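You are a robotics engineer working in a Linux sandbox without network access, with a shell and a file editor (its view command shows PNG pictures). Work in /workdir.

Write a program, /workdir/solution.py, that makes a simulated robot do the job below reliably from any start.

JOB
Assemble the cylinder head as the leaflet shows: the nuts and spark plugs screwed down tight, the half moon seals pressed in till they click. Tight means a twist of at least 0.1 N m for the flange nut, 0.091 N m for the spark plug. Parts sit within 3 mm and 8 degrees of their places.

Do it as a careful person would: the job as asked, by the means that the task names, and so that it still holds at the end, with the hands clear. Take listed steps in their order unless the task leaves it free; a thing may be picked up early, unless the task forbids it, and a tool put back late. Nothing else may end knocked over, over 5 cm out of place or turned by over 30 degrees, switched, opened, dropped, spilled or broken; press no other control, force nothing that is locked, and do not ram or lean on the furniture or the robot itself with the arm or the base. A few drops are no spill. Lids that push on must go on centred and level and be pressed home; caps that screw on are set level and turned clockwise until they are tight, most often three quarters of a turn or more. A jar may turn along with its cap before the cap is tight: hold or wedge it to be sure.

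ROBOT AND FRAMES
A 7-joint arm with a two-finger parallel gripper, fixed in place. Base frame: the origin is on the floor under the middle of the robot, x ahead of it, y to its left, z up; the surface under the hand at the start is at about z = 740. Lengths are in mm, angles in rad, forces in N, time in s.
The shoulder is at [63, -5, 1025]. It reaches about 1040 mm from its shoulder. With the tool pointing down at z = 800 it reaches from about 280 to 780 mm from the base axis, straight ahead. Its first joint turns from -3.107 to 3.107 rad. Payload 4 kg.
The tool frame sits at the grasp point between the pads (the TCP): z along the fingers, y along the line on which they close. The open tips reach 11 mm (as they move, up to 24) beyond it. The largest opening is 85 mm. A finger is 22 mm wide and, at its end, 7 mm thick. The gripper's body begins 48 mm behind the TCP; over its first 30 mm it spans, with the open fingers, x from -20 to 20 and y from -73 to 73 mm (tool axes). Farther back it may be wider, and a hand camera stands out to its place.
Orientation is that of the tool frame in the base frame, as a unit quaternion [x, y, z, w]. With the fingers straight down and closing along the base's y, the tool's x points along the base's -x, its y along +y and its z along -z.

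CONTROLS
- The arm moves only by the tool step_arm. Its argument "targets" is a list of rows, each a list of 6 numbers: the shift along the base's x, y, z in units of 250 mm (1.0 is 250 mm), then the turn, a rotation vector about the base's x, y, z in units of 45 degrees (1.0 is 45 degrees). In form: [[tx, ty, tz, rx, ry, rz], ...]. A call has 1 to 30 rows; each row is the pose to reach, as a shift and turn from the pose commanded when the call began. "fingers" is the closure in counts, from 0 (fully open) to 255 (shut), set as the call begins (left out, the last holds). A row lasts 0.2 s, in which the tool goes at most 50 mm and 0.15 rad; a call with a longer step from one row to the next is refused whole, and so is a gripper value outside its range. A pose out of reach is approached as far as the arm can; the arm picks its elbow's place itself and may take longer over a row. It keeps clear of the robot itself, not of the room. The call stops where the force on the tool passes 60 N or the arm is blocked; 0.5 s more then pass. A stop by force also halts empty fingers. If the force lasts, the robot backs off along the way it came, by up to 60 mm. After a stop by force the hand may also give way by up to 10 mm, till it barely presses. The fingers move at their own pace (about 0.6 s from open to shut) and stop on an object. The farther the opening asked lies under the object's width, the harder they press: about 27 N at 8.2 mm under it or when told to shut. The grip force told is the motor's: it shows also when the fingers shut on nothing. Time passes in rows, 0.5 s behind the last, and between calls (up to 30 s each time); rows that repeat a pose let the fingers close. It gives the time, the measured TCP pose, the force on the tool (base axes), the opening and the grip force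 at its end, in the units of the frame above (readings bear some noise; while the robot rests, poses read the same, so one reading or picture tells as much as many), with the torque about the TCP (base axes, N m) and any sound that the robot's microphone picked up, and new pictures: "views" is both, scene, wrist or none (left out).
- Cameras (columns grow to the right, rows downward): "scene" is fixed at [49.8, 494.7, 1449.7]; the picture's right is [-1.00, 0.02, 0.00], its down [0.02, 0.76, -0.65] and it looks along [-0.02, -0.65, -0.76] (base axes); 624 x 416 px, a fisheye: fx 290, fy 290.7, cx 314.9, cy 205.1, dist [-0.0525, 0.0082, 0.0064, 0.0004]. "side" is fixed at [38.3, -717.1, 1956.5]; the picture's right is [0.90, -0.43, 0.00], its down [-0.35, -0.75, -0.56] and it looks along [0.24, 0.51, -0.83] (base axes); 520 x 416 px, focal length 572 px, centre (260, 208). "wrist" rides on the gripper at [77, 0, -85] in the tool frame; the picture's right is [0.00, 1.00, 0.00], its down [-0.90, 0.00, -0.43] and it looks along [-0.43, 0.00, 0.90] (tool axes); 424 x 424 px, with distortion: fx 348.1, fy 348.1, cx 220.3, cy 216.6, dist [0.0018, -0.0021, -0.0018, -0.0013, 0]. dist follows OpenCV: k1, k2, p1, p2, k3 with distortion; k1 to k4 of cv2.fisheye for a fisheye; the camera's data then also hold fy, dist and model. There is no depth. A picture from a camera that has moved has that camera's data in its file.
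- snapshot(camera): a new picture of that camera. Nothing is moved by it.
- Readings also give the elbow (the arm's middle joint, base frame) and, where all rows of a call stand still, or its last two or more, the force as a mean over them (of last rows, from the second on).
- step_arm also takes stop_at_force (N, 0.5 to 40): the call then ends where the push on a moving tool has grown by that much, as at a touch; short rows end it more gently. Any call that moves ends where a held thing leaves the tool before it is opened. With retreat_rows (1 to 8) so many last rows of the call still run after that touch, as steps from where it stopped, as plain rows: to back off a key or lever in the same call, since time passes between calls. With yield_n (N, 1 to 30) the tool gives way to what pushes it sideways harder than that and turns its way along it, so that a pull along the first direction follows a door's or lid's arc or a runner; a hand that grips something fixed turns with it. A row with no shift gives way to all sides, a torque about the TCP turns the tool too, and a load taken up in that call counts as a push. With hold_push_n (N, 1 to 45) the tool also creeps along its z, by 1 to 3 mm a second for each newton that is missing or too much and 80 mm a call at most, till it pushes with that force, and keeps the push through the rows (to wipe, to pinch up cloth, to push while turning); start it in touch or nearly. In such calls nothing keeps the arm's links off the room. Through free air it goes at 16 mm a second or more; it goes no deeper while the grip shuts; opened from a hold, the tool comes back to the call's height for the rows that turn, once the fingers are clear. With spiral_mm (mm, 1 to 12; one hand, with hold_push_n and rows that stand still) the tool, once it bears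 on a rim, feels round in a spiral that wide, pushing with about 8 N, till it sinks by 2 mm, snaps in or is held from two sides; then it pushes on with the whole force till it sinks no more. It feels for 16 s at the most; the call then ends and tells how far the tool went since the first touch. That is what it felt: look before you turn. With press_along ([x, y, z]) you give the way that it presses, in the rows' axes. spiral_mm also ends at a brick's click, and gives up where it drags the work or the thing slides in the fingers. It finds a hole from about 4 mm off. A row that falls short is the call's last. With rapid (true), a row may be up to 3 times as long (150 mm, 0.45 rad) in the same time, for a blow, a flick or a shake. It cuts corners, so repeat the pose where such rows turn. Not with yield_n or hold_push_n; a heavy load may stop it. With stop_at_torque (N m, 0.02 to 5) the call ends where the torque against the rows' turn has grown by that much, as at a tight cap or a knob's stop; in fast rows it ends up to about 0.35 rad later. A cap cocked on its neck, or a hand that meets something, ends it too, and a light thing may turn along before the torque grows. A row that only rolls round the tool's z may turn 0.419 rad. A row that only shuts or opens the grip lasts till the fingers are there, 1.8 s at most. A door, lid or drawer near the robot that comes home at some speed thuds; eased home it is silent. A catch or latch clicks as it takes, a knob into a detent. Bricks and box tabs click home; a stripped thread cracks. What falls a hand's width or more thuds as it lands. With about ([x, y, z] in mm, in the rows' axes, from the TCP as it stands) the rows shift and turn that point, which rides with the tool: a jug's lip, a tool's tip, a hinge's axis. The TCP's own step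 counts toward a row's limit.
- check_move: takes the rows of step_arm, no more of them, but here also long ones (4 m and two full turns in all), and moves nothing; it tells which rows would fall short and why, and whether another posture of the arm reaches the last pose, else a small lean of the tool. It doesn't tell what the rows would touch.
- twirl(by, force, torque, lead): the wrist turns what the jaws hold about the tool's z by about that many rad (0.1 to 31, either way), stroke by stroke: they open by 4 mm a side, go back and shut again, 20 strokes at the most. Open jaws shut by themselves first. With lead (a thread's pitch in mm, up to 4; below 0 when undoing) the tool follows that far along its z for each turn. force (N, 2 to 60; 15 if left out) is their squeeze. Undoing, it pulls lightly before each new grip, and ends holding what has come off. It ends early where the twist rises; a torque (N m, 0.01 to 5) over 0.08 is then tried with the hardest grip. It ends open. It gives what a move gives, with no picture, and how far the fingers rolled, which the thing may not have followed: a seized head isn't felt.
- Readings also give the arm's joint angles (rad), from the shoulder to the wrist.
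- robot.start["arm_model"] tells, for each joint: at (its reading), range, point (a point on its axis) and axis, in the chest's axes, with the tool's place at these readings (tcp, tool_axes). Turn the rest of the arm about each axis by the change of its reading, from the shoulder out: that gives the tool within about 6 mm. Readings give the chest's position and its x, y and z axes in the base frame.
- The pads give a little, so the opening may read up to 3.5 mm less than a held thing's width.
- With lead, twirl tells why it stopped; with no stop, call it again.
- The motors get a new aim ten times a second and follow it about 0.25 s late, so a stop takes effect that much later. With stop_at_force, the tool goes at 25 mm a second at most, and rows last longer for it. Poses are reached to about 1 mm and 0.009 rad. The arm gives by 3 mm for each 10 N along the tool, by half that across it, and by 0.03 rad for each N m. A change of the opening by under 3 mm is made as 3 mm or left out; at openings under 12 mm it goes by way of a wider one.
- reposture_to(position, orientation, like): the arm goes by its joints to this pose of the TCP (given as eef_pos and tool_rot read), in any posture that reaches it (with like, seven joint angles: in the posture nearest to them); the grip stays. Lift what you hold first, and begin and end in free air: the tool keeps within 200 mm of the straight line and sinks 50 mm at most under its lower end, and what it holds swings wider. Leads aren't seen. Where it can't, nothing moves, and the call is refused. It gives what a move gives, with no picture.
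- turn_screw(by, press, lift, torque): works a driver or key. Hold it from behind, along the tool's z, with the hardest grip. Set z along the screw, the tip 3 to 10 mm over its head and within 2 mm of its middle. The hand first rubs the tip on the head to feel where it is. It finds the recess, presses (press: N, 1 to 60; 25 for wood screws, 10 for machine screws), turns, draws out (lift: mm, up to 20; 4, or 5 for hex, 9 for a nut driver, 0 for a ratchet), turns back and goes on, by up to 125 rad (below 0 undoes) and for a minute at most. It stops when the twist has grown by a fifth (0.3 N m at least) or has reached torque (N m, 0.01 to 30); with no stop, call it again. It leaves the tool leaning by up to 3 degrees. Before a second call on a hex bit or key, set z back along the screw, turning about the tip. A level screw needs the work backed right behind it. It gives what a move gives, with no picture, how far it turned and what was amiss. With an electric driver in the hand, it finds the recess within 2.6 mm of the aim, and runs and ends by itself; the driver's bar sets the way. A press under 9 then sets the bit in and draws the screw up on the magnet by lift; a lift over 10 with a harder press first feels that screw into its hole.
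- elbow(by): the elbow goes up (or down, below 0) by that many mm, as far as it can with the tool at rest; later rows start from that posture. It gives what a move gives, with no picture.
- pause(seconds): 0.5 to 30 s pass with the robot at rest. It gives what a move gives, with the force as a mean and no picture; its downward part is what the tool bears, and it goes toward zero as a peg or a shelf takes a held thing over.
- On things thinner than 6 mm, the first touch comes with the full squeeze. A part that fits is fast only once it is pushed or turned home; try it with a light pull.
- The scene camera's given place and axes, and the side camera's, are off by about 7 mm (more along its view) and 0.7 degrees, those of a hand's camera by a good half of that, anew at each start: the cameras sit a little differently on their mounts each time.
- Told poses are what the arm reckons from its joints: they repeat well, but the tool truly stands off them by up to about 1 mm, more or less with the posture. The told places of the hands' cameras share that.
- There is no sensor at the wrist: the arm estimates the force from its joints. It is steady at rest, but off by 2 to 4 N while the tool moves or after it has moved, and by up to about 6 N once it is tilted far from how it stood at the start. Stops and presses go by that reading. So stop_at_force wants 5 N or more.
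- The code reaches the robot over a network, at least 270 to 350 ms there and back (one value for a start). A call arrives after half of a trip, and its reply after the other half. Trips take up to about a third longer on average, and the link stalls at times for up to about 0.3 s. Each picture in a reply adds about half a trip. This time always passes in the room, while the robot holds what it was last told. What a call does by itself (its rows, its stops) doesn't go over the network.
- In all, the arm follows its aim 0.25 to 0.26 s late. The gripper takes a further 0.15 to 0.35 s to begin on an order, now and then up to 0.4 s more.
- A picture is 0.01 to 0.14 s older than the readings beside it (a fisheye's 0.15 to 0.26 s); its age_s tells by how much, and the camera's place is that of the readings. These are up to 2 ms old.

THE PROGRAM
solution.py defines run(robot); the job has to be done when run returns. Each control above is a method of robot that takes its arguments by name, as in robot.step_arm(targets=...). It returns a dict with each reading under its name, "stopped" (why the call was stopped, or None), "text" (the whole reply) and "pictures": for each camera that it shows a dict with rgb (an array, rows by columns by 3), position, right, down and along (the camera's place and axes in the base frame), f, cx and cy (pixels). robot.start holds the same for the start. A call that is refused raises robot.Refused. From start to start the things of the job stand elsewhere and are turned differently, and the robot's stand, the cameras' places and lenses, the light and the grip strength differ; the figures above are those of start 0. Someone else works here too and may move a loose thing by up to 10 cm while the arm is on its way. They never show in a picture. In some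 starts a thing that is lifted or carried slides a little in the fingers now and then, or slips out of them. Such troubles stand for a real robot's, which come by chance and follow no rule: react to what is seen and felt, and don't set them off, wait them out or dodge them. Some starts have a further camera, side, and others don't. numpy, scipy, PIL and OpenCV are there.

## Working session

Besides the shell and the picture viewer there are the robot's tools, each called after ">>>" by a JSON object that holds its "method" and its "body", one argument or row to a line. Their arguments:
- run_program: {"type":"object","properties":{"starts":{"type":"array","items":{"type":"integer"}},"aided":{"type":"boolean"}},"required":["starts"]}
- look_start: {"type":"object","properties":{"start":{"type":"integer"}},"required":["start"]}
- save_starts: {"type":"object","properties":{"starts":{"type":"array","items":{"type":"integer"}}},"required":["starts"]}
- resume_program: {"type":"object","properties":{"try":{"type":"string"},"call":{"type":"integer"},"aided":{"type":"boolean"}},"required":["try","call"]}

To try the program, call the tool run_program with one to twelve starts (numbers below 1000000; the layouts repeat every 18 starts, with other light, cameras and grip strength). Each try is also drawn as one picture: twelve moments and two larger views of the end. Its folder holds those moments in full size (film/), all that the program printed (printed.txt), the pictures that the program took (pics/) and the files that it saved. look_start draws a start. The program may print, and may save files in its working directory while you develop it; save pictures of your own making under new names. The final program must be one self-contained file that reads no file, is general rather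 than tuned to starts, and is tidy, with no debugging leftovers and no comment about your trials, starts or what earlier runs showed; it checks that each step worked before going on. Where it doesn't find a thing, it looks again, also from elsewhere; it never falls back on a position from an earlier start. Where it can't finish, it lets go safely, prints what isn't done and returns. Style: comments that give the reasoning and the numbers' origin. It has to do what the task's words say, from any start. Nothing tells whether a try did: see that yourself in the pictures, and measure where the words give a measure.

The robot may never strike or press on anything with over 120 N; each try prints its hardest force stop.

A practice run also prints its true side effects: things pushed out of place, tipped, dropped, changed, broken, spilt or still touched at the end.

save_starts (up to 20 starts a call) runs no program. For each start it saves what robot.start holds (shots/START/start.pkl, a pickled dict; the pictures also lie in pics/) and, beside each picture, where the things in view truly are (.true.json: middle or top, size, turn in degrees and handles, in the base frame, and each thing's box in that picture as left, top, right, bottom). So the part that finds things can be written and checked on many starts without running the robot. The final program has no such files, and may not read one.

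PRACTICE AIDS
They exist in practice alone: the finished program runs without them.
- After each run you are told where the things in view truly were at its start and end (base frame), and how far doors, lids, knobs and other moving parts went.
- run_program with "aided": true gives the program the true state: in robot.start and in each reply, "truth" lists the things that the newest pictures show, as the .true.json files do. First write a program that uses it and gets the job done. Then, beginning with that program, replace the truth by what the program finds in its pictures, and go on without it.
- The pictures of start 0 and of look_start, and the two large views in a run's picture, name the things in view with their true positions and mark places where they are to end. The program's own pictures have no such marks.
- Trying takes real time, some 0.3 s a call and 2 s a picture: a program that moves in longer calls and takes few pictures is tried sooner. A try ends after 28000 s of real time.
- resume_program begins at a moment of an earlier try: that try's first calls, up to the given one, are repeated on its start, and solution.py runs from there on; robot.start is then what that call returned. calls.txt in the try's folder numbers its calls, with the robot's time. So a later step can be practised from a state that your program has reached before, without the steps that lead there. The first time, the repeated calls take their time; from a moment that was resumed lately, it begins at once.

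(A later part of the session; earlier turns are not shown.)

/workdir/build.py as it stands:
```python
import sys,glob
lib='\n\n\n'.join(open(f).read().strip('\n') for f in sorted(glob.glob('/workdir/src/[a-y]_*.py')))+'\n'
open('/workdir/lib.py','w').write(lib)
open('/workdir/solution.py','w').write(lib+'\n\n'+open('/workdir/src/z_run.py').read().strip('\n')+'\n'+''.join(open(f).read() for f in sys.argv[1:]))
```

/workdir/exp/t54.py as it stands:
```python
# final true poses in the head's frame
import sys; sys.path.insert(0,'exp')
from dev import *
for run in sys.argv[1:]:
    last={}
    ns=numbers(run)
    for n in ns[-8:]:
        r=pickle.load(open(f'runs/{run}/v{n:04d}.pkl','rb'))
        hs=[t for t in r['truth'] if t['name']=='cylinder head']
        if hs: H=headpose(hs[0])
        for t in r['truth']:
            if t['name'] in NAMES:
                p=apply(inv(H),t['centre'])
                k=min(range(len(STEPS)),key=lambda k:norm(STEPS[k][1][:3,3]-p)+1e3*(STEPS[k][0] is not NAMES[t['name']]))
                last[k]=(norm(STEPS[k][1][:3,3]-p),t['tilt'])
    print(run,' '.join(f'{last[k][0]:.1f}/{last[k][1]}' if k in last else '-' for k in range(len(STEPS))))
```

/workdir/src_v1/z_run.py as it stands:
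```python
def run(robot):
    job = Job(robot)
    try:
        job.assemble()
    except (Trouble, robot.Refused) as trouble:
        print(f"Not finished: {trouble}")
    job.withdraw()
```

```bash
cd /workdir && sed -n 270,520p src/g_job.py; cat src/z_run.py; cat exp/drop.py exp/trace.py
```

```text
        self.feel(backed(T, HOVER), T, 8, 5)
        if norm(self.arm.T[:3, 3] - T[:3, 3]) > 2.5:
            self.failed.append(T)
            raise Trouble(f"the fingers met something on the way to the {shape.name}")

    def pick(self, part, grip, square=True):
        """Takes a part and lifts it. If it has to lie square in the jaws, they must stop at its width: the pads
        give by up to 3.5 mm, and a nut may be caught by its flange or its corners."""
        shape = part.shape
        self.reach_for(part, grip)
        self.jaws(squeeze(grip), views="wrist")
        excess = self.arm.width - grip.width
        if self.arm.width < squeeze(grip) + 1.5 or square and not -4.5 < excess < (4.5 if shape is NUT else 2):
            self.failed.append(grip.T)
            self.jaws(grip.opening)
            raise Trouble(f"the jaws did not shut on the {shape.name} as they should")
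        # The jaws centre the part and square it up; across them it stays where the arm met it.
        short = apply(inv(self.arm.T), grip.T[:3, 3]) * [1, 0, 1]
        self.held, self.grip = Thing(shape, shifted(grip.g, short)), grip
        self.scene.loose = [thing for thing in self.scene.loose if thing is not part]
        self.as_seen = self.in_hand(self.held.T, [0]).T
        self.slide(shifted(self.arm.T, Z * 30), 10)

    def in_hand(self, g, drops):
        """Where the camera sees the held part in the tool frame; it is sought at g and so many mm lower."""
        view = self.picture()
        across = 0.25 if view.tool[2, 2] < -0.99 else 2         # a part slides the way its weight pulls
        fits = [Fit(self.held.shape, shifted(view.tool @ g, -Z * drop), [view], [across, 0.3, 4, 0.01, 0.03, 0.01],
                    (6, 4, 2, 2), axes=view.tool[:3, :3]) for drop in drops]
        best = max(fits, key=lambda fit: fit.match + 0.03 * (fit is fits[0]))
        return Thing(self.held.shape, inv(view.tool) @ best.T, best.match)

    def allow_for_sliding(self):
        """Compares the held part with how it was last seen; that way the model's own errors drop out."""
        seen = self.in_hand(self.as_seen, [0, 3, 6])
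        slide = (seen.at - self.as_seen[:3, 3]) * [1, 0, 1]
        if seen.merit > CLEAR and norm(slide) > 0.9:
            self.held.T, self.as_seen = shifted(self.held.T, slide), seen.T

    def put_down(self):
        """Lays the held part on a free spot."""
        for _ in range(3):
            T = self.planner.putting_down(self.held.shape, self.grip._replace(g=self.held.T), self.arm.T[:3, 3])
            if T is None:
                break
            self.go(shifted(T, Z * 25))
            self.feel(shifted(T, Z * 25), shifted(T, -Z * 20), 7)
            part = Thing(self.held.shape, self.arm.T @ self.held.T, 2)
            if self.arm.stopped and self.arm.T[2, 3] < T[2, 3] + 8:
                self.release()
                return self.scene.loose.append(part)
            self.planner.shunned.append(part.at)    # something lies there that was not seen, or the bench ends
        raise Trouble(f"there is no room to put the {self.held.shape.name} down")

    def release(self):
        self.held = None
        self.jaws(self.grip.opening)
        self.slide(backed(self.arm.T, HOVER), 15)

    # ------------------------------------------------------------ fitting a part

    def carry_to(self, seat):
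        """Brings the held part over its seat, clear of the studs, and checks there that the head has not been
        moved and whether the part has slid. Returns the tool pose that has the part on its seat."""
        shape, head = self.held.shape, self.scene.head
        for attempt in range(3):
            _, turned = self.planner.placing(shape, seat, self.grip)
            if turned is None:
                raise Trouble(f"the hand can't get to the {shape.name}'s place")
            rise = STUD_TOP + 20 - shape.body.lowest(seat)
            self.go(shifted(head.T @ turned @ inv(self.held.T), Z * rise), views="wrist")
            self.allow_for_sliding()
            view = self.picture()
            check = self.fit_head([view], [(shape.body, view.tool @ self.held.T)])
            # One picture places the seat to 2 mm or so.
            moved = norm(apply(check.T, seat[:3, 3]) - apply(head.T, seat[:3, 3]))
            if check.match > 0.35 and moved < 2.5 + 2 * attempt:
                return head.T @ turned @ inv(self.held.T)
            self.measure_head(shape, seat)
        raise Trouble("the cylinder head could not be measured")

    def set_in(self, seat):
        """Lowers the held part on to its seat, or on to the start of its thread."""
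        shape = self.held.shape
        entry = HANDLING[shape].entry
        # Heights over the seat: where the way down ends, and under which the part has gone in. The arm gives
        # by 2 mm under the force of a touch, so the way ends that much below where it is to stop.
        goal, caught = {NUT: (entry - 3, entry + 2.5), PLUG: (2, entry - 3), SEAL: (-3, 8),
                        CAMSHAFT: (-3, 4)}.get(shape, (-2.5, entry - 5))
        for _ in range(3):
            T = self.carry_to(seat)
            slid = max(0, (T @ self.grip.g)[2, 3] - (T @ self.held.T)[2, 3])
            start, end = shifted(T, Z * (entry + 8)), shifted(T, Z * (goal - slid))
            self.slide(start, 5, rest=1, stop_at_force=12)
            self.feel(start, end, 9 if shape is CAMSHAFT else 6, 3)
            # A nut sinks by only 2 mm where it is centred on its stud, too little to tell by its height.
            if shape is NUT or shape in (TAPPET, CAP, PLUG) and self.arm.T[2, 3] > T[2, 3] + caught:
                self.arm.stand(3, hold_push_n=8, spiral_mm=3, press_along=[0, 0, -1])
                self.check_hold()
            if shape is SEAL and self.arm.T[2, 3] < T[2, 3] + entry - 4:
                self.feel(self.arm.T, end, 15, 2)       # wedged in, it stays when it is let go
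            height = self.arm.T[2, 3] - T[2, 3]
            if shape is NUT and goal - slid - 2 < height < caught:      # the stud tells where it sits in the jaws
                self.held.T = shifted(self.held.T, Z * (height - entry))
                return
            if shape is not NUT and height < caught:
                return
            self.slide(shifted(self.arm.T, Z * (entry + 15 - min(height, 0))), 10)
            self.measure_head(shape, seat)
        raise Trouble(f"the {shape.name} won't go into its place")

    def screw_down(self, shape, seat, found):
        """Turns a nut or a plug till the twist rises; True if it did. found is its pose in the head's frame if it
        has been let go. The first try asks for half as much again as the task, for the doubt in the arm's
        reading; a later one for a quarter more, in case the pads slipped on the plug's ceramic."""
        head = self.scene.head
        if self.held:
            g, self.held = self.held.T, None
        else:
            part = Thing(shape, head.T @ levelled(pose(seat[:3, 3], found[:3, :3]), found[2, 3]))
            _, self.grip = cheapest([(grip.cost, grip) for grip in fitting_grips(part)],
                                    lambda grip: self.planner.effort(grip.T, grip))
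            if not self.grip:
                raise Trouble(f"the hand can't get at the {shape.name}")
            self.reach_for(part, self.grip)
            g = self.grip.g
        while True:
            # The hand follows the thread whether the part does or not, so it is let go 3 mm past the seat at most.
            left = (self.arm.T @ g)[2, 3] - (head.T @ seat)[2, 3] + 3
            self.arm.note(self.robot.twirl(by=float(np.clip(2 * np.pi * left / LEAD, 3, 31)), lead=LEAD,
                                           torque=TIGHT[shape] * (1.5 if found is None else 1.25)))
            sunk = left - ((self.arm.T @ g)[2, 3] - (head.T @ seat)[2, 3] + 3)
            if self.arm.stopped or left - sunk < 1 or sunk < 0.5:
                break
            if g[2, 3] > self.grip.g[2, 3] + 1:         # it had slid in the jaws; now that it is on, take it deeper
                self.feel(self.arm.T, backed(self.arm.T, self.grip.g[2, 3] - g[2, 3]), 6, 2)
                g = self.grip.g
        # The jaws end 8 mm wider than what they held; that tells a nut from a bare stud.
        tight = "torque asked" in self.arm.stopped and self.arm.width > self.grip.width + 4
        if tight:       # a last nip, as far as the pads hold; the arm's reading of the twist may be 0.04 N m off
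            self.arm.note(self.robot.twirl(by=0.5, lead=LEAD, torque=2 * TIGHT[shape]))
        self.slide(backed(self.arm.T, HOVER), 15)
        return tight

    def press_home(self, seat):
        """Presses a seal in with the shut fingers; True if it has clicked. A push fit takes up to 30 N, and the
        arm's reading of the force may be 4 N off."""
        if self.held:
            self.release()
        H = self.scene.head.T
        T = min((tool_at(apply(H @ seat, Z * 8.7), side * H[:3, 0], -Z, 0) for side in SIDES), key=strain)
        self.go(backed(T, 20), 0)
        self.feel(backed(T, 20), backed(T, -4), 7, 3)
        self.arm.stand(12, hold_push_n=36)
        self.slide(backed(T, HOVER), 15)
        return "snap" in self.arm.heard or "click" in self.arm.heard

    def fasten(self, shape, seat, found):
        """Does what makes a part that is in its place fast there. True if the hand felt or heard it go home."""
        if shape is SEAL:
            return self.press_home(seat)
        if shape in TIGHT:
            return self.screw_down(shape, seat, found)
        if not self.held:       # it is stuck above its seat: take it out and set it in anew
            part = Thing(shape, self.scene.head.T @ found)
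            grip = self.planner.direct(part, seat, lambda grip: True)
            if not grip:
                raise Trouble(f"the hand can't get at the {shape.name}")
            self.pick(part, grip)
            self.set_in(seat)
        bears = (self.arm.T @ self.held.T)[2, 3] < (self.scene.head.T @ seat)[2, 3] + 2
        self.release()
        return bears

    def install(self, shape, seat):
        """Fits one part and checks it. After a mishap it goes on from wherever the part turns out to be."""
        placed, firm, found, self.searches = False, 0, None, 0      # firm: how often in a row it felt home
        for attempt in range(TRIES):
            try:
                if self.lost and self.scene.head_gap(self.lost.at) < 20:
                    self.fallen.add(self.lost.shape)
                if not placed and not self.held and shape in self.fallen:       # it may have dropped into this seat
                    found = self.scene.examine(self.measure_head(shape, seat, attempt), shape, seat)
                    placed = found is not None
                if not placed:
                    if not self.held:
                        self.fetch(shape, seat)
                    self.arm.heard = ""
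                    self.set_in(seat)
                    placed, firm, found = True, 0, None
                if self.held or found is not None:
                    last, found = found, None
                    firm = firm + 1 if self.fasten(shape, seat, last) else 0
                found = self.scene.examine(self.measure_head(shape, seat, attempt), shape, seat)
                if found is None:
                    placed, self.lost = False, self.lost or Thing(shape, self.scene.head.T @ seat)
                    raise Trouble(f"the {shape.name} has left its place")
                self.lost = None
                # The pictures tell a height to about 3 mm, so the hand has the first say. A part that needs no
                # fastening may also have dropped into its seat as it was let go.
                above = found[2, 3] - seat[2, 3]
                if above < 2 + 1.5 * firm if firm else above < 1 and shape in (TAPPET, CAMSHAFT, CAP):
                    return self.scene.fitted.append((shape, seat))
                print(f"The {shape.name} is not home yet.")
            except self.mishaps as trouble:
                print(f"Trying again: {trouble}.")
                self.recover()
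        raise Stuck(f"the {shape.name} could not be fitted")

    def recover(self):
        """Draws the hand back, and lays down what it holds so that the next try begins afresh."""
        try:
            if self.held:
                self.slide(shifted(self.arm.T, Z * 30), 10)
                self.put_down()
            else:
                self.slide(backed(self.arm.T, 30), 15)
        except self.mishaps as trouble:
            print(f"Trying again: {trouble}.")

    def insist(self, action):
        """Does something that moves no part, up to five times."""
        for _ in range(5):
            try:
                return action()
            except self.mishaps as trouble:
                print(f"Trying again: {trouble}.")
                self.arm.rise(HIGH)
        raise Stuck("the bench can't be made out")

    def assemble(self):
        self.insist(self.survey)
        for shape, seat in STEPS:
            if self.scene.fitted and self.scene.fitted[-1][0] is not shape:
                self.before = self.scene.head.T, self.insist(lambda: self.portray(self.scene.head.T))
            self.install(shape, seat)

    def withdraw(self):
        """Takes the hand up and clear. A part that is still held is lowered till it bears, and let go."""
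        if self.held:
            down = shifted(self.arm.T, Z * (TABLE - self.arm.T[2, 3]))
            self.arm.follow(line_path(self.arm.T, down, 5), stop_at_force=7)
            self.jaws(self.grip.opening)
        self.arm.rise(HIGH)

    def left_to_do(self):
        done = len(self.scene.fitted) if self.scene else 0
        names = collections.Counter(shape.name for shape, _ in STEPS[done:])
        return ", ".join(f"{count} x {name}" for name, count in names.items())


def run(robot):
    job = Job(robot)
    try:
        job.assemble()
        print("The cylinder head is assembled.")
    except Exception as trouble:        # whatever the cause, the hand lets go safely
        print(f"Not finished: {trouble}. Still to fit: {job.left_to_do()}.")
    job.withdraw()
# ---- development: let go of parts on purpose, to practise the recovery
import random as _r
DROP=dict(p=0.5,head=0.25,kinds=None,most=1)
_carry=Job.carry_to; _D={}
def _carry_drop(self,seat):
    sh=self.held.shape; key=(sh.name,tuple(seat[:3,3].round()))
    if 'seed' not in _D: _D['seed']=1; _r.seed(int(self.scene.head.at[0]*1000))
    if _D.get(key,0)<DROP['most'] and (DROP['kinds'] is None or sh.name in DROP['kinds']):
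        _D[key]=_D.get(key,0)+1
        if _r.random()<(1 if sh is CAMSHAFT else DROP['p']):
            _,turned=self.planner.placing(sh,seat,self.grip)
            T=shifted(self.scene.head.T@turned@inv(self.held.T),Z*(STUD_TOP+20-sh.body.lowest(seat)))
            path=self.planner.route(self.arm,T,self.arm.width,self.held)
            on=[HEAD.body.gap(apply(inv(self.scene.head.T),[[*(P@self.held.T)[:2,3],TABLE+20]]))[0]<0 for P in path]
            want=_r.random()<DROP['head']
            ks=[k for k in range(1,len(path)-3) if on[k]==want and (want or k<16)] or [1]
            k=_r.choice(ks)
            self.drive(path[:k]); held=self.held; self.held=None
            self.arm.follow(path[k:k+3],fingers=counts(self.grip.opening+10))
            self.lost=Thing(sh,self.arm.T@held.T)
            raise Trouble(f"DROPPED {sh.name} {'over head' if want else ''} from {self.lost.at.round()}")
    return _carry(self,seat)
Job.carry_to=_carry_drop

_S['budget']=9000
_install=Job.install
def _install_on(self,shape,seat):
    try: _install(self,shape,seat)
    except Stuck as e:
        print('STUCK',e)
        if self.held: self.withdraw(); self.held=None
Job.install=_install_on

# ---- development tracing
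import pickle as _pk, builtins as _b, traceback as _tb, time as _time, sys as _sys
np.set_printoptions(precision=2,suppress=True,linewidth=220)
_S=dict(n=0,job=None,clock=0,truth={})
_STD=('clock','eef_pos','tool_rot','ft_force','ft_torque','grip_width','gripper_force','joint angles','elbow',"joints allow a turn about the tool's z of",'chest position','chest axes')
_NAMES={'bucket tappet':TAPPET,'cam bearing cap':CAP,'camshaft':CAMSHAFT,'flange nut':NUT,'half moon seal':SEAL,'spark plug':PLUG,'cylinder head':HEAD}
def _log(*a):
    with open('log.txt','a') as f: _b.print(*a,file=f)
def print(*a):
    _log('!!',*a); _b.print(f"{_S['clock']:.0f}s #{_S['n']}",*a)
def _show(T): return np.r_[T[:3,3],np.degrees(Rotation.from_matrix(T[:3,:3]).as_euler('xyz'))].round(1)
def _true(shape,p):
    L=[t for t in _S.get('last',[]) if _NAMES.get(t['name']) is shape]
    if not L: return ''
    t=min(L,key=lambda t:norm(t['centre']-p)); return f"TRUE d={(np.array(t['centre'])-p).round(1)} yaw {t['yaw']} tilt {t['tilt']}"
class _Proxy:
    def __init__(s,r): s.r=r; s.start=r.start; s.Refused=r.Refused
    def __getattr__(s,name):
        def call(**k):
            if _S['clock']>_S.get('budget',3000): raise SystemError('dev budget')
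            rep=getattr(s.r,name)(**k); _S['n']+=1; _S['clock']=rep['clock']; j=_S['job']
            f=_sys._getframe(1); who=[]
            while f:
                if f.f_code.co_name not in('follow','drive','feel','slide','call','wrapped','run','assemble','install','<listcomp>','_run','<module>') and 'self' in f.f_locals and isinstance(f.f_locals['self'],Job): who.append(f.f_code.co_name)
                f=f.f_back
            extra=[l.split('; the commanded')[0] for l in rep['text'].split('\n') if l.split(':')[0] not in _STD and 'picture' not in l]
            T=pose(rep['eef_pos'],Rotation.from_quat(rep['tool_rot']).as_matrix()); tip=T[:3,3]+tip_reach(rep['grip_width'])*T[:3,2]
            H=j.scene.head.T if j and j.scene else np.eye(4)
            _log(f"#{_S['n']} {rep['clock']:.0f}s {'<'.join(who[:3])} {name if name!='step_arm' else len(k['targets'])}",{a:b for a,b in k.items() if a not in('targets','views')} or '',apply(inv(H),tip).round(1),'F',(rep['ft_force']@H[:3,:3]).round(1),'w',rep['grip_width'],'PIC' if rep.get('pictures') else '',*[e[:230] for e in extra])
            if rep.get('pictures'):
                _S['last']=rep.get('truth',[])
                _pk.dump(dict(rep,tag='<'.join(who[:3]),n=_S['n'],mount=j.mount.T,wood=j.mount.wood,fitted=[(s.name,T) for s,T in j.scene.fitted] if j.scene else [],losses=j.scene.losses if j.scene else [],held=j.held and (j.held.shape.name,j.held.T),things=[(t.shape.name,t.T,t.merit) for t in j.scene.things()] if j.scene else []),open(f"v{_S['n']:04d}.pkl",'wb'))
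            return rep
        return call
def _wrap(cls,name,after):
    f=getattr(cls,name)
    def wrapped(self,*a,**k):
        t=_time.process_time(); r=f(self,*a,**k); _log(f'   {name} ({_time.process_time()-t:.1f}s cpu):',*after(self,a,r)); return r
    setattr(cls,name,wrapped)
def _thing(t): return f'{t.shape.name} {_show(t.T)} m{t.merit:.2f} {_true(t.shape,t.at)}' if t else 'None'
_wrap(Job,'survey',lambda s,a,r:[_show(inv(s.mount.told)@s.mount.T)]+['\n      '+_thing(t) for t in s.scene.things()]+[_pk.dump((s.scene.plan.edges,s.scene.plan.bare),open('plan.pkl','wb')) or ''])
_wrap(Scene,'review',lambda s,a,r:['was',_thing(a[1]),'\n       now',_thing(r)])
_wrap(Scene,'scan',lambda s,a,r:[_thing(t) for t in r])
_wrap(Planner,'direct',lambda s,a,r:[r and (_show(r.g),r.opening)])
_wrap(Planner,'restaging',lambda s,a,r:[r and (_show(r.g),r.opening,r.cost,np.array(s.laying(a[0].shape,r)))])
_wrap(Planner,'dragging',lambda s,a,r:[r and (_show(r[0]),r[1])])
_wrap(Planner,'putting_down',lambda s,a,r:[r is not None and _show(r)])
_wrap(Job,'in_hand',lambda s,a,r:[_show(pose(r.at-s.held.at,r.T[:3,:3]@s.held.T[:3,:3].T)),f'm{r.merit:.2f}',_true(r.shape,apply(s.arm.T,s.held.at))])
_wrap(Job,'measure_head',lambda s,a,r:[_show(s.scene.head.T),_true(HEAD,apply(s.scene.head.T,[0,-23.5,62.5]))])
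_wrap(Scene,'seek',lambda s,a,r:[r])
_wrap(Scene,'changes',lambda s,a,r:[_thing(t) for t in r])
_wrap(Scene,'examine',lambda s,a,r:[a[1].name,r is not None and _show(inv(a[2])@r),np.round(getattr(s,'evidence',0),2),_true(a[1],apply(s.head.T,a[2][:3,3]))])
_Fit=Fit.__init__
def _fit(self,shape,T,views,*a,**k):
    _Fit(self,shape,T,views,*a,**k); who=_sys._getframe(1).f_code.co_name
    if who in _LOUD: _log(f'      fit {who} {shape.name} n{len(views)} d={_show(inv(T)@self.T)} m{self.match:.2f} seen{self.seen}')
_wrap(Scene,'puzzle_out',lambda s,a,r:[a[2],_thing(r)])
_LOUD=('reach_for','fit_head')
Fit.__init__=_fit
_init=Job.__init__
def _jinit(self,robot): _S['job']=self; _init(self,robot)
Job.__init__=_jinit
_run=run
def run(robot):
    try: _run(_Proxy(robot))
    except Exception: print(_tb.format_exc()[-900:])
    print('end')
```

```bash
cd /workdir && ./py build.py exp/trace.py && tail -3 solution.py && df -h /workdir | tail -1 && du -sh runs
```

```text
    try: _run(_Proxy(robot))
    except Exception: print(_tb.format_exc()[-900:])
    print('end')
/dev/vda        252G   13G   70G  15% /
11G	runs
```

>>> {"method": "run_program", "body": {
  "starts": [61,45,46,47,48,60],
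  "aided": true
}}

```text
start 61: the program ran to its end; ended at 1912 s after 300 calls; force stops 0; side effects: none; picture: runs/040_start61/film.png
truly, at the start (base frame, mm): cylinder head middle [441.0, -119.0, 803.0], turned 97.0 degrees; bucket tappet middle [416.0, 196.0, 761.0], turned -89.0 degrees; bucket tappet middle [402.0, 138.0, 761.0], turned -171.0 degrees; bucket tappet middle [481.0, 196.0, 761.0], turned -89.0 degrees; bucket tappet middle [481.0, 126.0, 761.0], turned -89.0 degrees; camshaft middle [450.0, -385.0, 781.0], turned 0.0 degrees; cam bearing cap middle [588.0, -519.0, 758.0], turned 33.0 degrees; cam bearing cap middle [467.0, -583.0, 749.0], turned 63.0 degrees; flange nut middle [433.0, -456.0, 754.0], turned -77.0 degrees; flange nut middle [390.0, -630.0, 745.0], turned -159.0 degrees; flange nut middle [302.0, -582.0, 745.0], turned -156.0 degrees; flange nut middle [461.0, -497.0, 754.0], turned 140.0 degrees; spark plug middle [341.0, 195.0, 782.0], turned -89.0 degrees; spark plug middle [341.0, 125.0, 782.0], turned -89.0 degrees; half moon seal middle [601.0, 254.0, 749.0], turned -164.0 degrees; half moon seal middle [604.0, 112.0, 749.0], turned 33.0 degrees
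truly, at the end (base frame, mm): cylinder head middle [441.0, -119.0, 803.0], turned 97.0 degrees; bucket tappet middle [405.0, -19.0, 813.0], turned 163.0 degrees; bucket tappet middle [429.0, -224.0, 813.0], turned 84.0 degrees; bucket tappet middle [422.0, -168.0, 813.0], turned 167.0 degrees; bucket tappet middle [412.0, -74.0, 813.0], turned 178.0 degrees; camshaft middle [417.0, -121.0, 838.0], turned 97.0 degrees; cam bearing cap middle [426.0, -196.0, 847.0], turned 97.0 degrees; cam bearing cap middle [408.0, -47.0, 847.0], turned 96.0 degrees; flange nut middle [451.0, -193.0, 862.0], turned -70.0 degrees; flange nut middle [433.0, -44.0, 862.0], turned -130.0 degrees; flange nut middle [383.0, -50.0, 862.0], turned -133.0 degrees; flange nut middle [401.0, -199.0, 862.0], turned 169.0 degrees; spark plug middle [509.0, -171.0, 827.0], turned -144.0 degrees; spark plug middle [495.0, -52.0, 827.0], turned -113.0 degrees; half moon seal middle [435.0, -271.0, 830.0], turned 96.0 degrees; half moon seal middle [399.0, 29.0, 830.0], turned -83.0 degrees
1909s #299 The cylinder head is assembled.
1912s #300 end

start 45: the program ran to its end; ended at 1961 s after 316 calls; force stops 0; side effects: none; picture: runs/040_start45/film.png
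truly, at the start (base frame, mm): cylinder head middle [443.0, 21.0, 803.0], turned -88.0 degrees; bucket tappet middle [407.0, 336.0, 761.0], turned 93.0 degrees; bucket tappet middle [417.0, 293.0, 761.0], turned -91.0 degrees; bucket tappet middle [486.0, 348.0, 761.0], turned -102.0 degrees; bucket tappet middle [482.0, 292.0, 761.0], turned -91.0 degrees; camshaft middle [450.0, -235.0, 781.0], turned 0.0 degrees; cam bearing cap middle [307.0, 45.0, 749.0], turned -53.0 degrees; cam bearing cap middle [570.0, -457.0, 749.0], turned -142.0 degrees; flange nut middle [426.0, -311.0, 754.0], turned 111.0 degrees; flange nut middle [356.0, -176.0, 745.0], turned -174.0 degrees; flange nut middle [502.0, -450.0, 745.0], turned -123.0 degrees; flange nut middle [280.0, -259.0, 745.0], turned -137.0 degrees; spark plug middle [343.0, 364.0, 782.0], turned -91.0 degrees; spark plug middle [342.0, 294.0, 782.0], turned -91.0 degrees; half moon seal middle [561.0, 108.0, 749.0], turned -144.0 degrees; half moon seal middle [376.0, 229.0, 749.0], turned 134.0 degrees
truly, at the end (base frame, mm): cylinder head middle [443.0, 21.0, 803.0], turned -88.0 degrees; bucket tappet middle [469.0, -25.0, 813.0], turned -54.0 degrees; bucket tappet middle [471.0, -81.0, 813.0], turned 141.0 degrees; bucket tappet middle [463.0, 125.0, 813.0], turned -54.0 degrees; bucket tappet middle [465.0, 68.0, 813.0], turned -38.0 degrees; camshaft middle [467.0, 21.0, 838.0], turned 92.0 degrees; cam bearing cap middle [464.0, 96.0, 847.0], turned -87.0 degrees; cam bearing cap middle [471.0, -53.0, 847.0], turned 92.0 degrees; flange nut middle [439.0, 96.0, 862.0], turned 164.0 degrees; flange nut middle [445.0, -54.0, 862.0], turned -136.0 degrees; flange nut middle [489.0, 98.0, 862.0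], turned -16.0 degrees; flange nut middle [495.0, -52.0, 862.0], turned -137.0 degrees; spark plug middle [384.0, -42.0, 827.0], turned -146.0 degrees; spark plug middle [378.0, 78.0, 827.0], turned -148.0 degrees; half moon seal middle [460.0, 173.0, 830.0], turned 92.0 degrees; half moon seal middle [474.0, -129.0, 830.0], turned -88.0 degrees
374s #107 Trying again: the bearing cap slipped out of the jaws.
734s #165 Trying again: the flange nut slipped out of the jaws.
1958s #315 The cylinder head is assembled.
1961s #316 end

start 46: the program ran to its end; ended at 1997 s after 321 calls; force stops 0; side effects: none; picture: runs/040_start46/film.png
truly, at the start (base frame, mm): cylinder head middle [464.0, 230.0, 803.0], turned -49.0 degrees; bucket tappet middle [256.0, 477.0, 761.0], turned -51.0 degrees; bucket tappet middle [300.0, 422.0, 761.0], turned -51.0 degrees; bucket tappet middle [307.0, 518.0, 761.0], turned -51.0 degrees; bucket tappet middle [351.0, 463.0, 761.0], turned -51.0 degrees; camshaft middle [696.0, 81.0, 781.0], turned 45.0 degrees; cam bearing cap middle [544.0, 25.0, 749.0], turned 115.0 degrees; cam bearing cap middle [885.0, 130.0, 749.0], turned 45.0 degrees; flange nut middle [750.0, 6.0, 754.0], turned 104.0 degrees; flange nut middle [680.0, -24.0, 754.0], turned 84.0 degrees; flange nut middle [652.0, -138.0, 745.0], turned -30.0 degrees; flange nut middle [729.0, -149.0, 745.0], turned 23.0 degrees; spark plug middle [198.0, 430.0, 782.0], turned -51.0 degrees; spark plug middle [242.0, 375.0, 782.0], turned -51.0 degrees; half moon seal middle [390.0, 547.0, 758.0], turned -107.0 degrees; half moon seal middle [362.0, 599.0, 758.0], turned -10.0 degrees
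truly, at the end (base frame, mm): cylinder head middle [464.0, 230.0, 803.0], turned -49.0 degrees; bucket tappet middle [550.0, 169.0, 813.0], turned -163.0 degrees; bucket tappet middle [452.0, 281.0, 813.0], turned -126.0 degrees; bucket tappet middle [514.0, 211.0, 813.0], turned -161.0 degrees; bucket tappet middle [415.0, 324.0, 813.0], turned 28.0 degrees; camshaft middle [482.0, 246.0, 838.0], turned 131.0 degrees; cam bearing cap middle [433.0, 302.0, 847.0], turned 131.0 degrees; cam bearing cap middle [532.0, 190.0, 847.0], turned -49.0 degrees; flange nut middle [452.0, 319.0, 862.0], turned 83.0 degrees; flange nut middle [414.0, 286.0, 862.0], turned 84.0 degrees; flange nut middle [513.0, 173.0, 862.0], turned -35.0 degrees; flange nut middle [551.0, 206.0, 862.0], turned -97.0 degrees; spark plug middle [378.0, 234.0, 827.0], turned -79.0 degrees; spark plug middle [457.0, 144.0, 827.0], turned -109.0 degrees; half moon seal middle [383.0, 359.0, 830.0], turned -49.0 degrees; half moon seal middle [582.0, 132.0, 830.0], turned -49.0 degrees
94s #20 Trying again: the tappet is no longer where it was.
465s #134 Trying again: the bearing cap slipped out of the jaws.
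1251s #213 Trying again: the flange nut slipped out of the jaws.
1994s #320 The cylinder head is assembled.
1997s #321 end

start 47: the program ran to its end; ended at 1891 s after 288 calls; force stops 0; side effects: none; picture: runs/040_start47/film.png
truly, at the start (base frame, mm): cylinder head middle [403.0, 346.0, 803.0], turned -45.0 degrees; bucket tappet middle [164.0, 567.0, 761.0], turned -55.0 degrees; bucket tappet middle [205.0, 510.0, 761.0], turned -55.0 degrees; bucket tappet middle [217.0, 605.0, 761.0], turned -55.0 degrees; bucket tappet middle [234.0, 547.0, 761.0], turned -31.0 degrees; camshaft middle [590.0, 187.0, 781.0], turned 45.0 degrees; cam bearing cap middle [290.0, 257.0, 749.0], turned -39.0 degrees; cam bearing cap middle [749.0, -2.0, 749.0], turned 53.0 degrees; flange nut middle [659.0, 178.0, 754.0], turned 160.0 degrees; flange nut middle [545.0, -5.0, 745.0], turned 78.0 degrees; flange nut middle [690.0, -38.0, 745.0], turned 102.0 degrees; flange nut middle [567.0, 375.0, 745.0], turned -170.0 degrees; spark plug middle [103.0, 524.0, 782.0], turned -55.0 degrees; spark plug middle [144.0, 467.0, 782.0], turned -55.0 degrees; half moon seal middle [234.0, 460.0, 752.0], turned -143.0 degrees; half moon seal middle [170.0, 343.0, 749.0], turned -131.0 degrees
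truly, at the end (base frame, mm): cylinder head middle [403.0, 346.0, 803.0], turned -45.0 degrees; bucket tappet middle [387.0, 397.0, 813.0], turned -6.0 degrees; bucket tappet middle [453.0, 331.0, 813.0], turned -168.0 degrees; bucket tappet middle [493.0, 290.0, 813.0], turned 178.0 degrees; bucket tappet middle [348.0, 436.0, 813.0], turned 27.0 degrees; camshaft middle [420.0, 363.0, 838.0], turned 135.0 degrees; cam bearing cap middle [367.0, 417.0, 847.0], turned -45.0 degrees; cam bearing cap middle [473.0, 311.0, 847.0], turned -45.0 degrees; flange nut middle [349.0, 399.0, 862.0], turned -153.0 degrees; flange nut middle [455.0, 293.0, 862.0], turned 28.0 degrees; flange nut middle [385.0, 434.0, 862.0], turned 147.0 degrees; flange nut middle [491.0, 328.0, 862.0], turned 147.0 degrees; spark plug middle [317.0, 345.0, 827.0], turned -104.0 degrees; spark plug middle [402.0, 260.0, 827.0], turned -73.0 degrees; half moon seal middle [527.0, 257.0, 830.0], turned 135.0 degrees; half moon seal middle [313.0, 470.0, 830.0], turned 136.0 degrees
1888s #287 The cylinder head is assembled.
1891s #288 end

start 48: the program ran to its end; ended at 1901 s after 290 calls; force stops 0; side effects: none; picture: runs/040_start48/film.png
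truly, at the start (base frame, mm): cylinder head middle [341.0, 354.0, 803.0], turned -45.0 degrees; bucket tappet middle [86.0, 573.0, 761.0], turned -47.0 degrees; bucket tappet middle [145.0, 529.0, 761.0], turned 7.0 degrees; bucket tappet middle [133.0, 617.0, 761.0], turned -47.0 degrees; bucket tappet middle [181.0, 566.0, 761.0], turned -47.0 degrees; camshaft middle [520.0, 187.0, 781.0], turned 45.0 degrees; cam bearing cap middle [585.0, -13.0, 749.0], turned -119.0 degrees; cam bearing cap middle [632.0, 67.0, 755.0], turned -130.0 degrees; flange nut middle [567.0, 110.0, 754.0], turned -145.0 degrees; flange nut middle [546.0, -54.0, 745.0], turned -25.0 degrees; flange nut middle [522.0, 374.0, 745.0], turned -109.0 degrees; flange nut middle [449.0, 16.0, 745.0], turned -89.0 degrees; spark plug middle [32.0, 521.0, 782.0], turned -47.0 degrees; spark plug middle [80.0, 470.0, 782.0], turned -47.0 degrees; half moon seal middle [217.0, 708.0, 750.0], turned -25.0 degrees; half moon seal middle [158.0, 346.0, 749.0], turned -121.0 degrees
truly, at the end (base frame, mm): cylinder head middle [341.0, 354.0, 803.0], turned -45.0 degrees; bucket tappet middle [284.0, 444.0, 813.0], turned -2.0 degrees; bucket tappet middle [325.0, 404.0, 813.0], turned 68.0 degrees; bucket tappet middle [431.0, 299.0, 813.0], turned -174.0 degrees; bucket tappet middle [391.0, 338.0, 813.0], turned -50.0 degrees; camshaft middle [358.0, 371.0, 838.0], turned 135.0 degrees; cam bearing cap middle [411.0, 318.0, 847.0], turned -45.0 degrees; cam bearing cap middle [304.0, 424.0, 847.0], turned -45.0 degrees; flange nut middle [287.0, 406.0, 862.0], turned -91.0 degrees; flange nut middle [322.0, 441.0, 862.0], turned 27.0 degrees; flange nut middle [393.0, 300.0, 862.0],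 turned -155.0 degrees; flange nut middle [429.0, 336.0, 862.0], turned -93.0 degrees; spark plug middle [340.0, 267.0, 827.0], turned -102.0 degrees; spark plug middle [255.0, 352.0, 827.0], turned -72.0 degrees; half moon seal middle [465.0, 265.0, 830.0], turned 135.0 degrees; half moon seal middle [250.0, 477.0, 830.0], turned 135.0 degrees
1898s #289 The cylinder head is assembled.
1901s #290 end

start 60: the program ran to its end; ended at 2015 s after 323 calls; force stops 0; side effects: none; picture: runs/040_start60/film.png
truly, at the start (base frame, mm): cylinder head middle [486.0, 321.0, 803.0], turned -45.0 degrees; bucket tappet middle [191.0, 537.0, 761.0], turned -45.0 degrees; bucket tappet middle [221.0, 504.0, 761.0], turned -145.0 degrees; bucket tappet middle [237.0, 583.0, 761.0], turned -45.0 degrees; bucket tappet middle [278.0, 548.0, 761.0], turned 56.0 degrees; camshaft middle [626.0, 152.0, 781.0], turned 45.0 degrees; cam bearing cap middle [837.0, 119.0, 754.0], turned -126.0 degrees; cam bearing cap middle [791.0, 160.0, 758.0], turned 137.0 degrees; flange nut middle [629.0, 82.0, 754.0], turned -54.0 degrees; flange nut middle [599.0, -56.0, 745.0], turned -34.0 degrees; flange nut middle [469.0, 55.0, 745.0], turned -19.0 degrees; flange nut middle [752.0, 81.0, 754.0], turned -2.0 degrees; spark plug middle [138.0, 484.0, 782.0], turned -45.0 degrees; spark plug middle [187.0, 435.0, 782.0], turned -45.0 degrees; half moon seal middle [338.0, 717.0, 749.0], turned 164.0 degrees; half moon seal middle [150.0, 383.0, 749.0], turned 64.0 degrees
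truly, at the end (base frame, mm): cylinder head middle [486.0, 321.0, 803.0], turned -45.0 degrees; bucket tappet middle [576.0, 264.0, 813.0], turned -166.0 degrees; bucket tappet middle [536.0, 304.0, 813.0], turned 80.0 degrees; bucket tappet middle [431.0, 411.0, 813.0], turned 17.0 degrees; bucket tappet middle [470.0, 371.0, 813.0], turned -51.0 degrees; camshaft middle [503.0, 338.0, 838.0], turned 135.0 degrees; cam bearing cap middle [451.0, 391.0, 847.0], turned 134.0 degrees; cam bearing cap middle [556.0, 284.0, 847.0], turned 135.0 degrees; flange nut middle [433.0, 373.0, 862.0], turned -33.0 degrees; flange nut middle [468.0, 408.0, 862.0], turned -34.0 degrees; flange nut middle [538.0, 267.0, 862.0], turned -33.0 degrees; flange nut middle [574.0, 302.0, 862.0], turned -49.0 degrees; spark plug middle [400.0, 320.0, 827.0], turned -75.0 degrees; spark plug middle [484.0, 234.0, 827.0], turned -107.0 degrees; half moon seal middle [397.0, 445.0, 830.0], turned 135.0 degrees; half moon seal middle [609.0, 230.0, 830.0], turned -45.0 degrees
388s #109 Trying again: the bearing cap slipped out of the jaws.
2012s #322 The cylinder head is assembled.
2014s #323 end
```

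View /workdir/runs/040_start46/film.png

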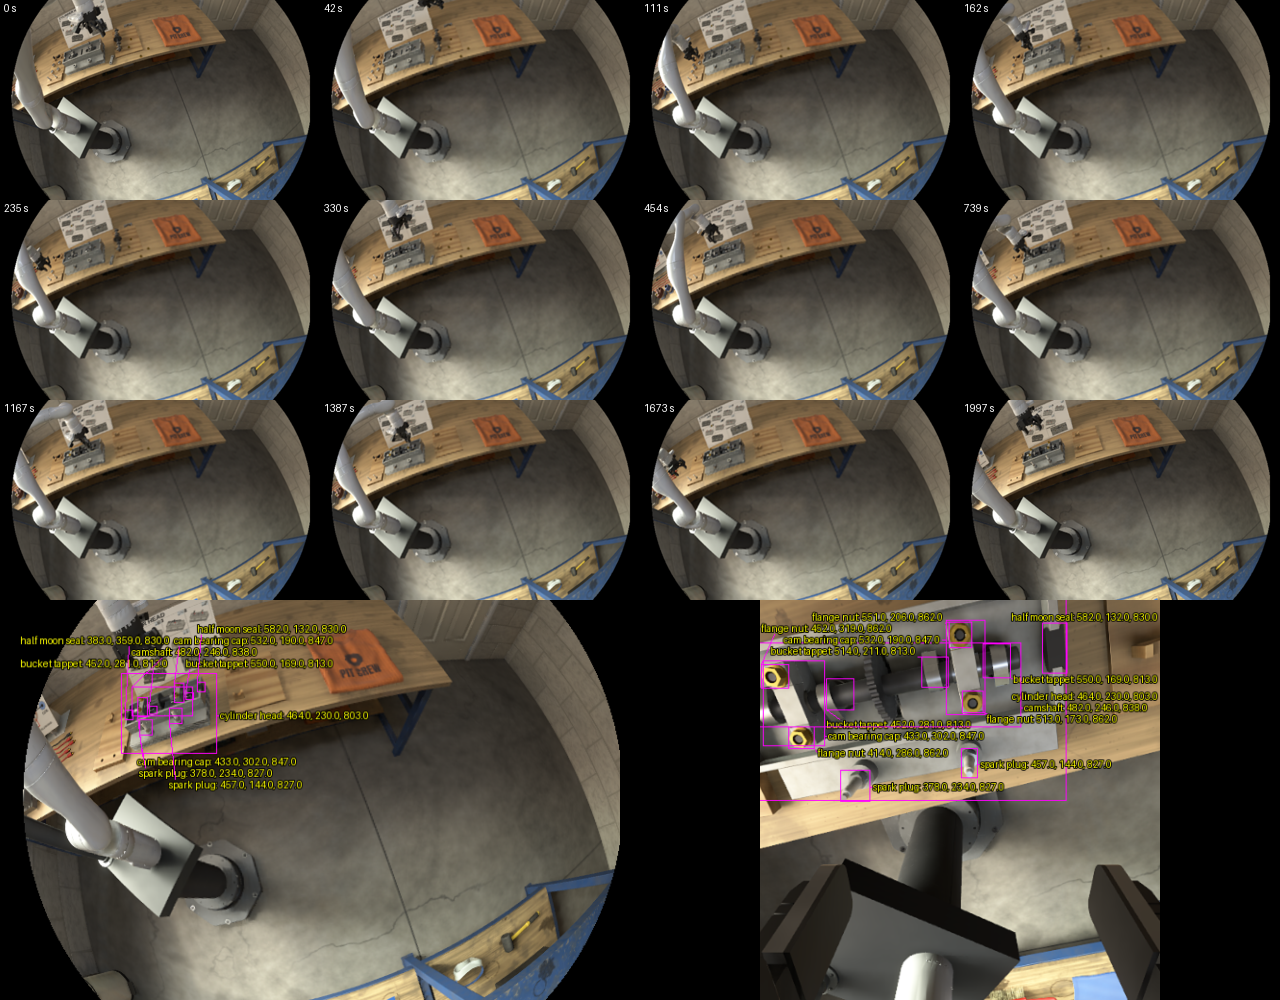

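```bash
cd /workdir; ls tmp | head -100; ./py exp/t54.py runs/040_* 2>&1 | tail -30
```

```text
a.png
a.txt
b.png
b.txt
big.pkl
cal.pkl
counter
e1.py
e2.py
e3.py
e4.py
e5.py
e60.py
e61.py
e62.py
e63.py
e64.py
e65.py
e66.py
ed1.py
ed10.py
ed2.py
ed3.py
ed4.py
ed5.py
ed6.py
ed7.py
ed8.py
ed9.py
ex.pkl
furn0.pkl
furn1.pkl
furn10.pkl
furn11.pkl
furn12.pkl
furn13.pkl
furn14.pkl
furn15.pkl
furn16.pkl
furn17.pkl
furn2.pkl
furn3.pkl
furn4.pkl
furn5.pkl
furn6.pkl
furn7.pkl
furn8.pkl
furn9.pkl
head9.pkl
head9b.pkl
m0.png
m1.png
m2.png
o1.txt
o2.txt
q1.py
q2.py
q3.py
q4.py
q5.py
s1.txt
s2.txt
s9.pkl
sc0.pkl
sc0.png
sc1.pkl
sc1.png
sc10.pkl
sc11.pkl
sc12.pkl
sc13.pkl
sc14.pkl
sc15.pkl
sc16.pkl
sc17.pkl
sc2.pkl
sc3.pkl
sc4.pkl
sc5.pkl
sc6.pkl
sc7.pkl
sc8.pkl
sc9.pkl
unused.py
runs/040_start45 - - - - - - - - - - - - - - -
runs/040_start46 - - - - - - - - - - - - - - -
runs/040_start47 - - - - - - - - - - - - - - -
runs/040_start48 - - - - - - - - - - - - - - -
runs/040_start60 - - - - - - - - - - - - - - -
runs/040_start61 - - - - - - - - - - - - - - -
```

```bash
cd /workdir && cat exp/t54.py; ls runs | head -30; ls runs/001*/ runs/002*/ | head -60; ls pics | head; ls -la tmp/*.png
```

```text
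# final true poses in the head's frame
import sys; sys.path.insert(0,'exp')
from dev import *
for run in sys.argv[1:]:
    last={}
    ns=numbers(run)
    for n in ns[-8:]:
        r=pickle.load(open(f'runs/{run}/v{n:04d}.pkl','rb'))
        hs=[t for t in r['truth'] if t['name']=='cylinder head']
        if hs: H=headpose(hs[0])
        for t in r['truth']:
            if t['name'] in NAMES:
                p=apply(inv(H),t['centre'])
                k=min(range(len(STEPS)),key=lambda k:norm(STEPS[k][1][:3,3]-p)+1e3*(STEPS[k][0] is not NAMES[t['name']]))
                last[k]=(norm(STEPS[k][1][:3,3]-p),t['tilt'])
    print(run,' '.join(f'{last[k][0]:.1f}/{last[k][1]}' if k in last else '-' for k in range(len(STEPS))))
006_start0
006_start1
006_start2
006_start3
006_start4
006_start5
006_start6
006_start7
006_start8
007_start10
007_start11
007_start12
007_start13
007_start14
007_start15
007_start16
007_start17
007_start9
008_start9
009_start9
010_start9
011_start0
011_start13
011_start14
011_start3
011_start5
011_start9
013_start1
013_start16
013_start2
-rw-r--r-- 1 agent agent  121590 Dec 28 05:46 tmp/a.png
-rw-r--r-- 1 agent agent 2256045 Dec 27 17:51 tmp/b.png
-rw-r--r-- 1 agent agent 3322321 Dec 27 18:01 tmp/m0.png
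-rw-r--r-- 1 agent agent 3382114 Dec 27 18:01 tmp/m1.png
-rw-r--r-- 1 agent agent 3447605 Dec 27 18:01 tmp/m2.png
-rw-r--r-- 1 agent agent 3777580 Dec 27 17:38 tmp/sc0.png
-rw-r--r-- 1 agent agent 3844647 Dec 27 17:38 tmp/sc1.pngls: cannot access 'runs/001*/': No such file or directory
ls: cannot access 'runs/002*/': No such file or directory
```

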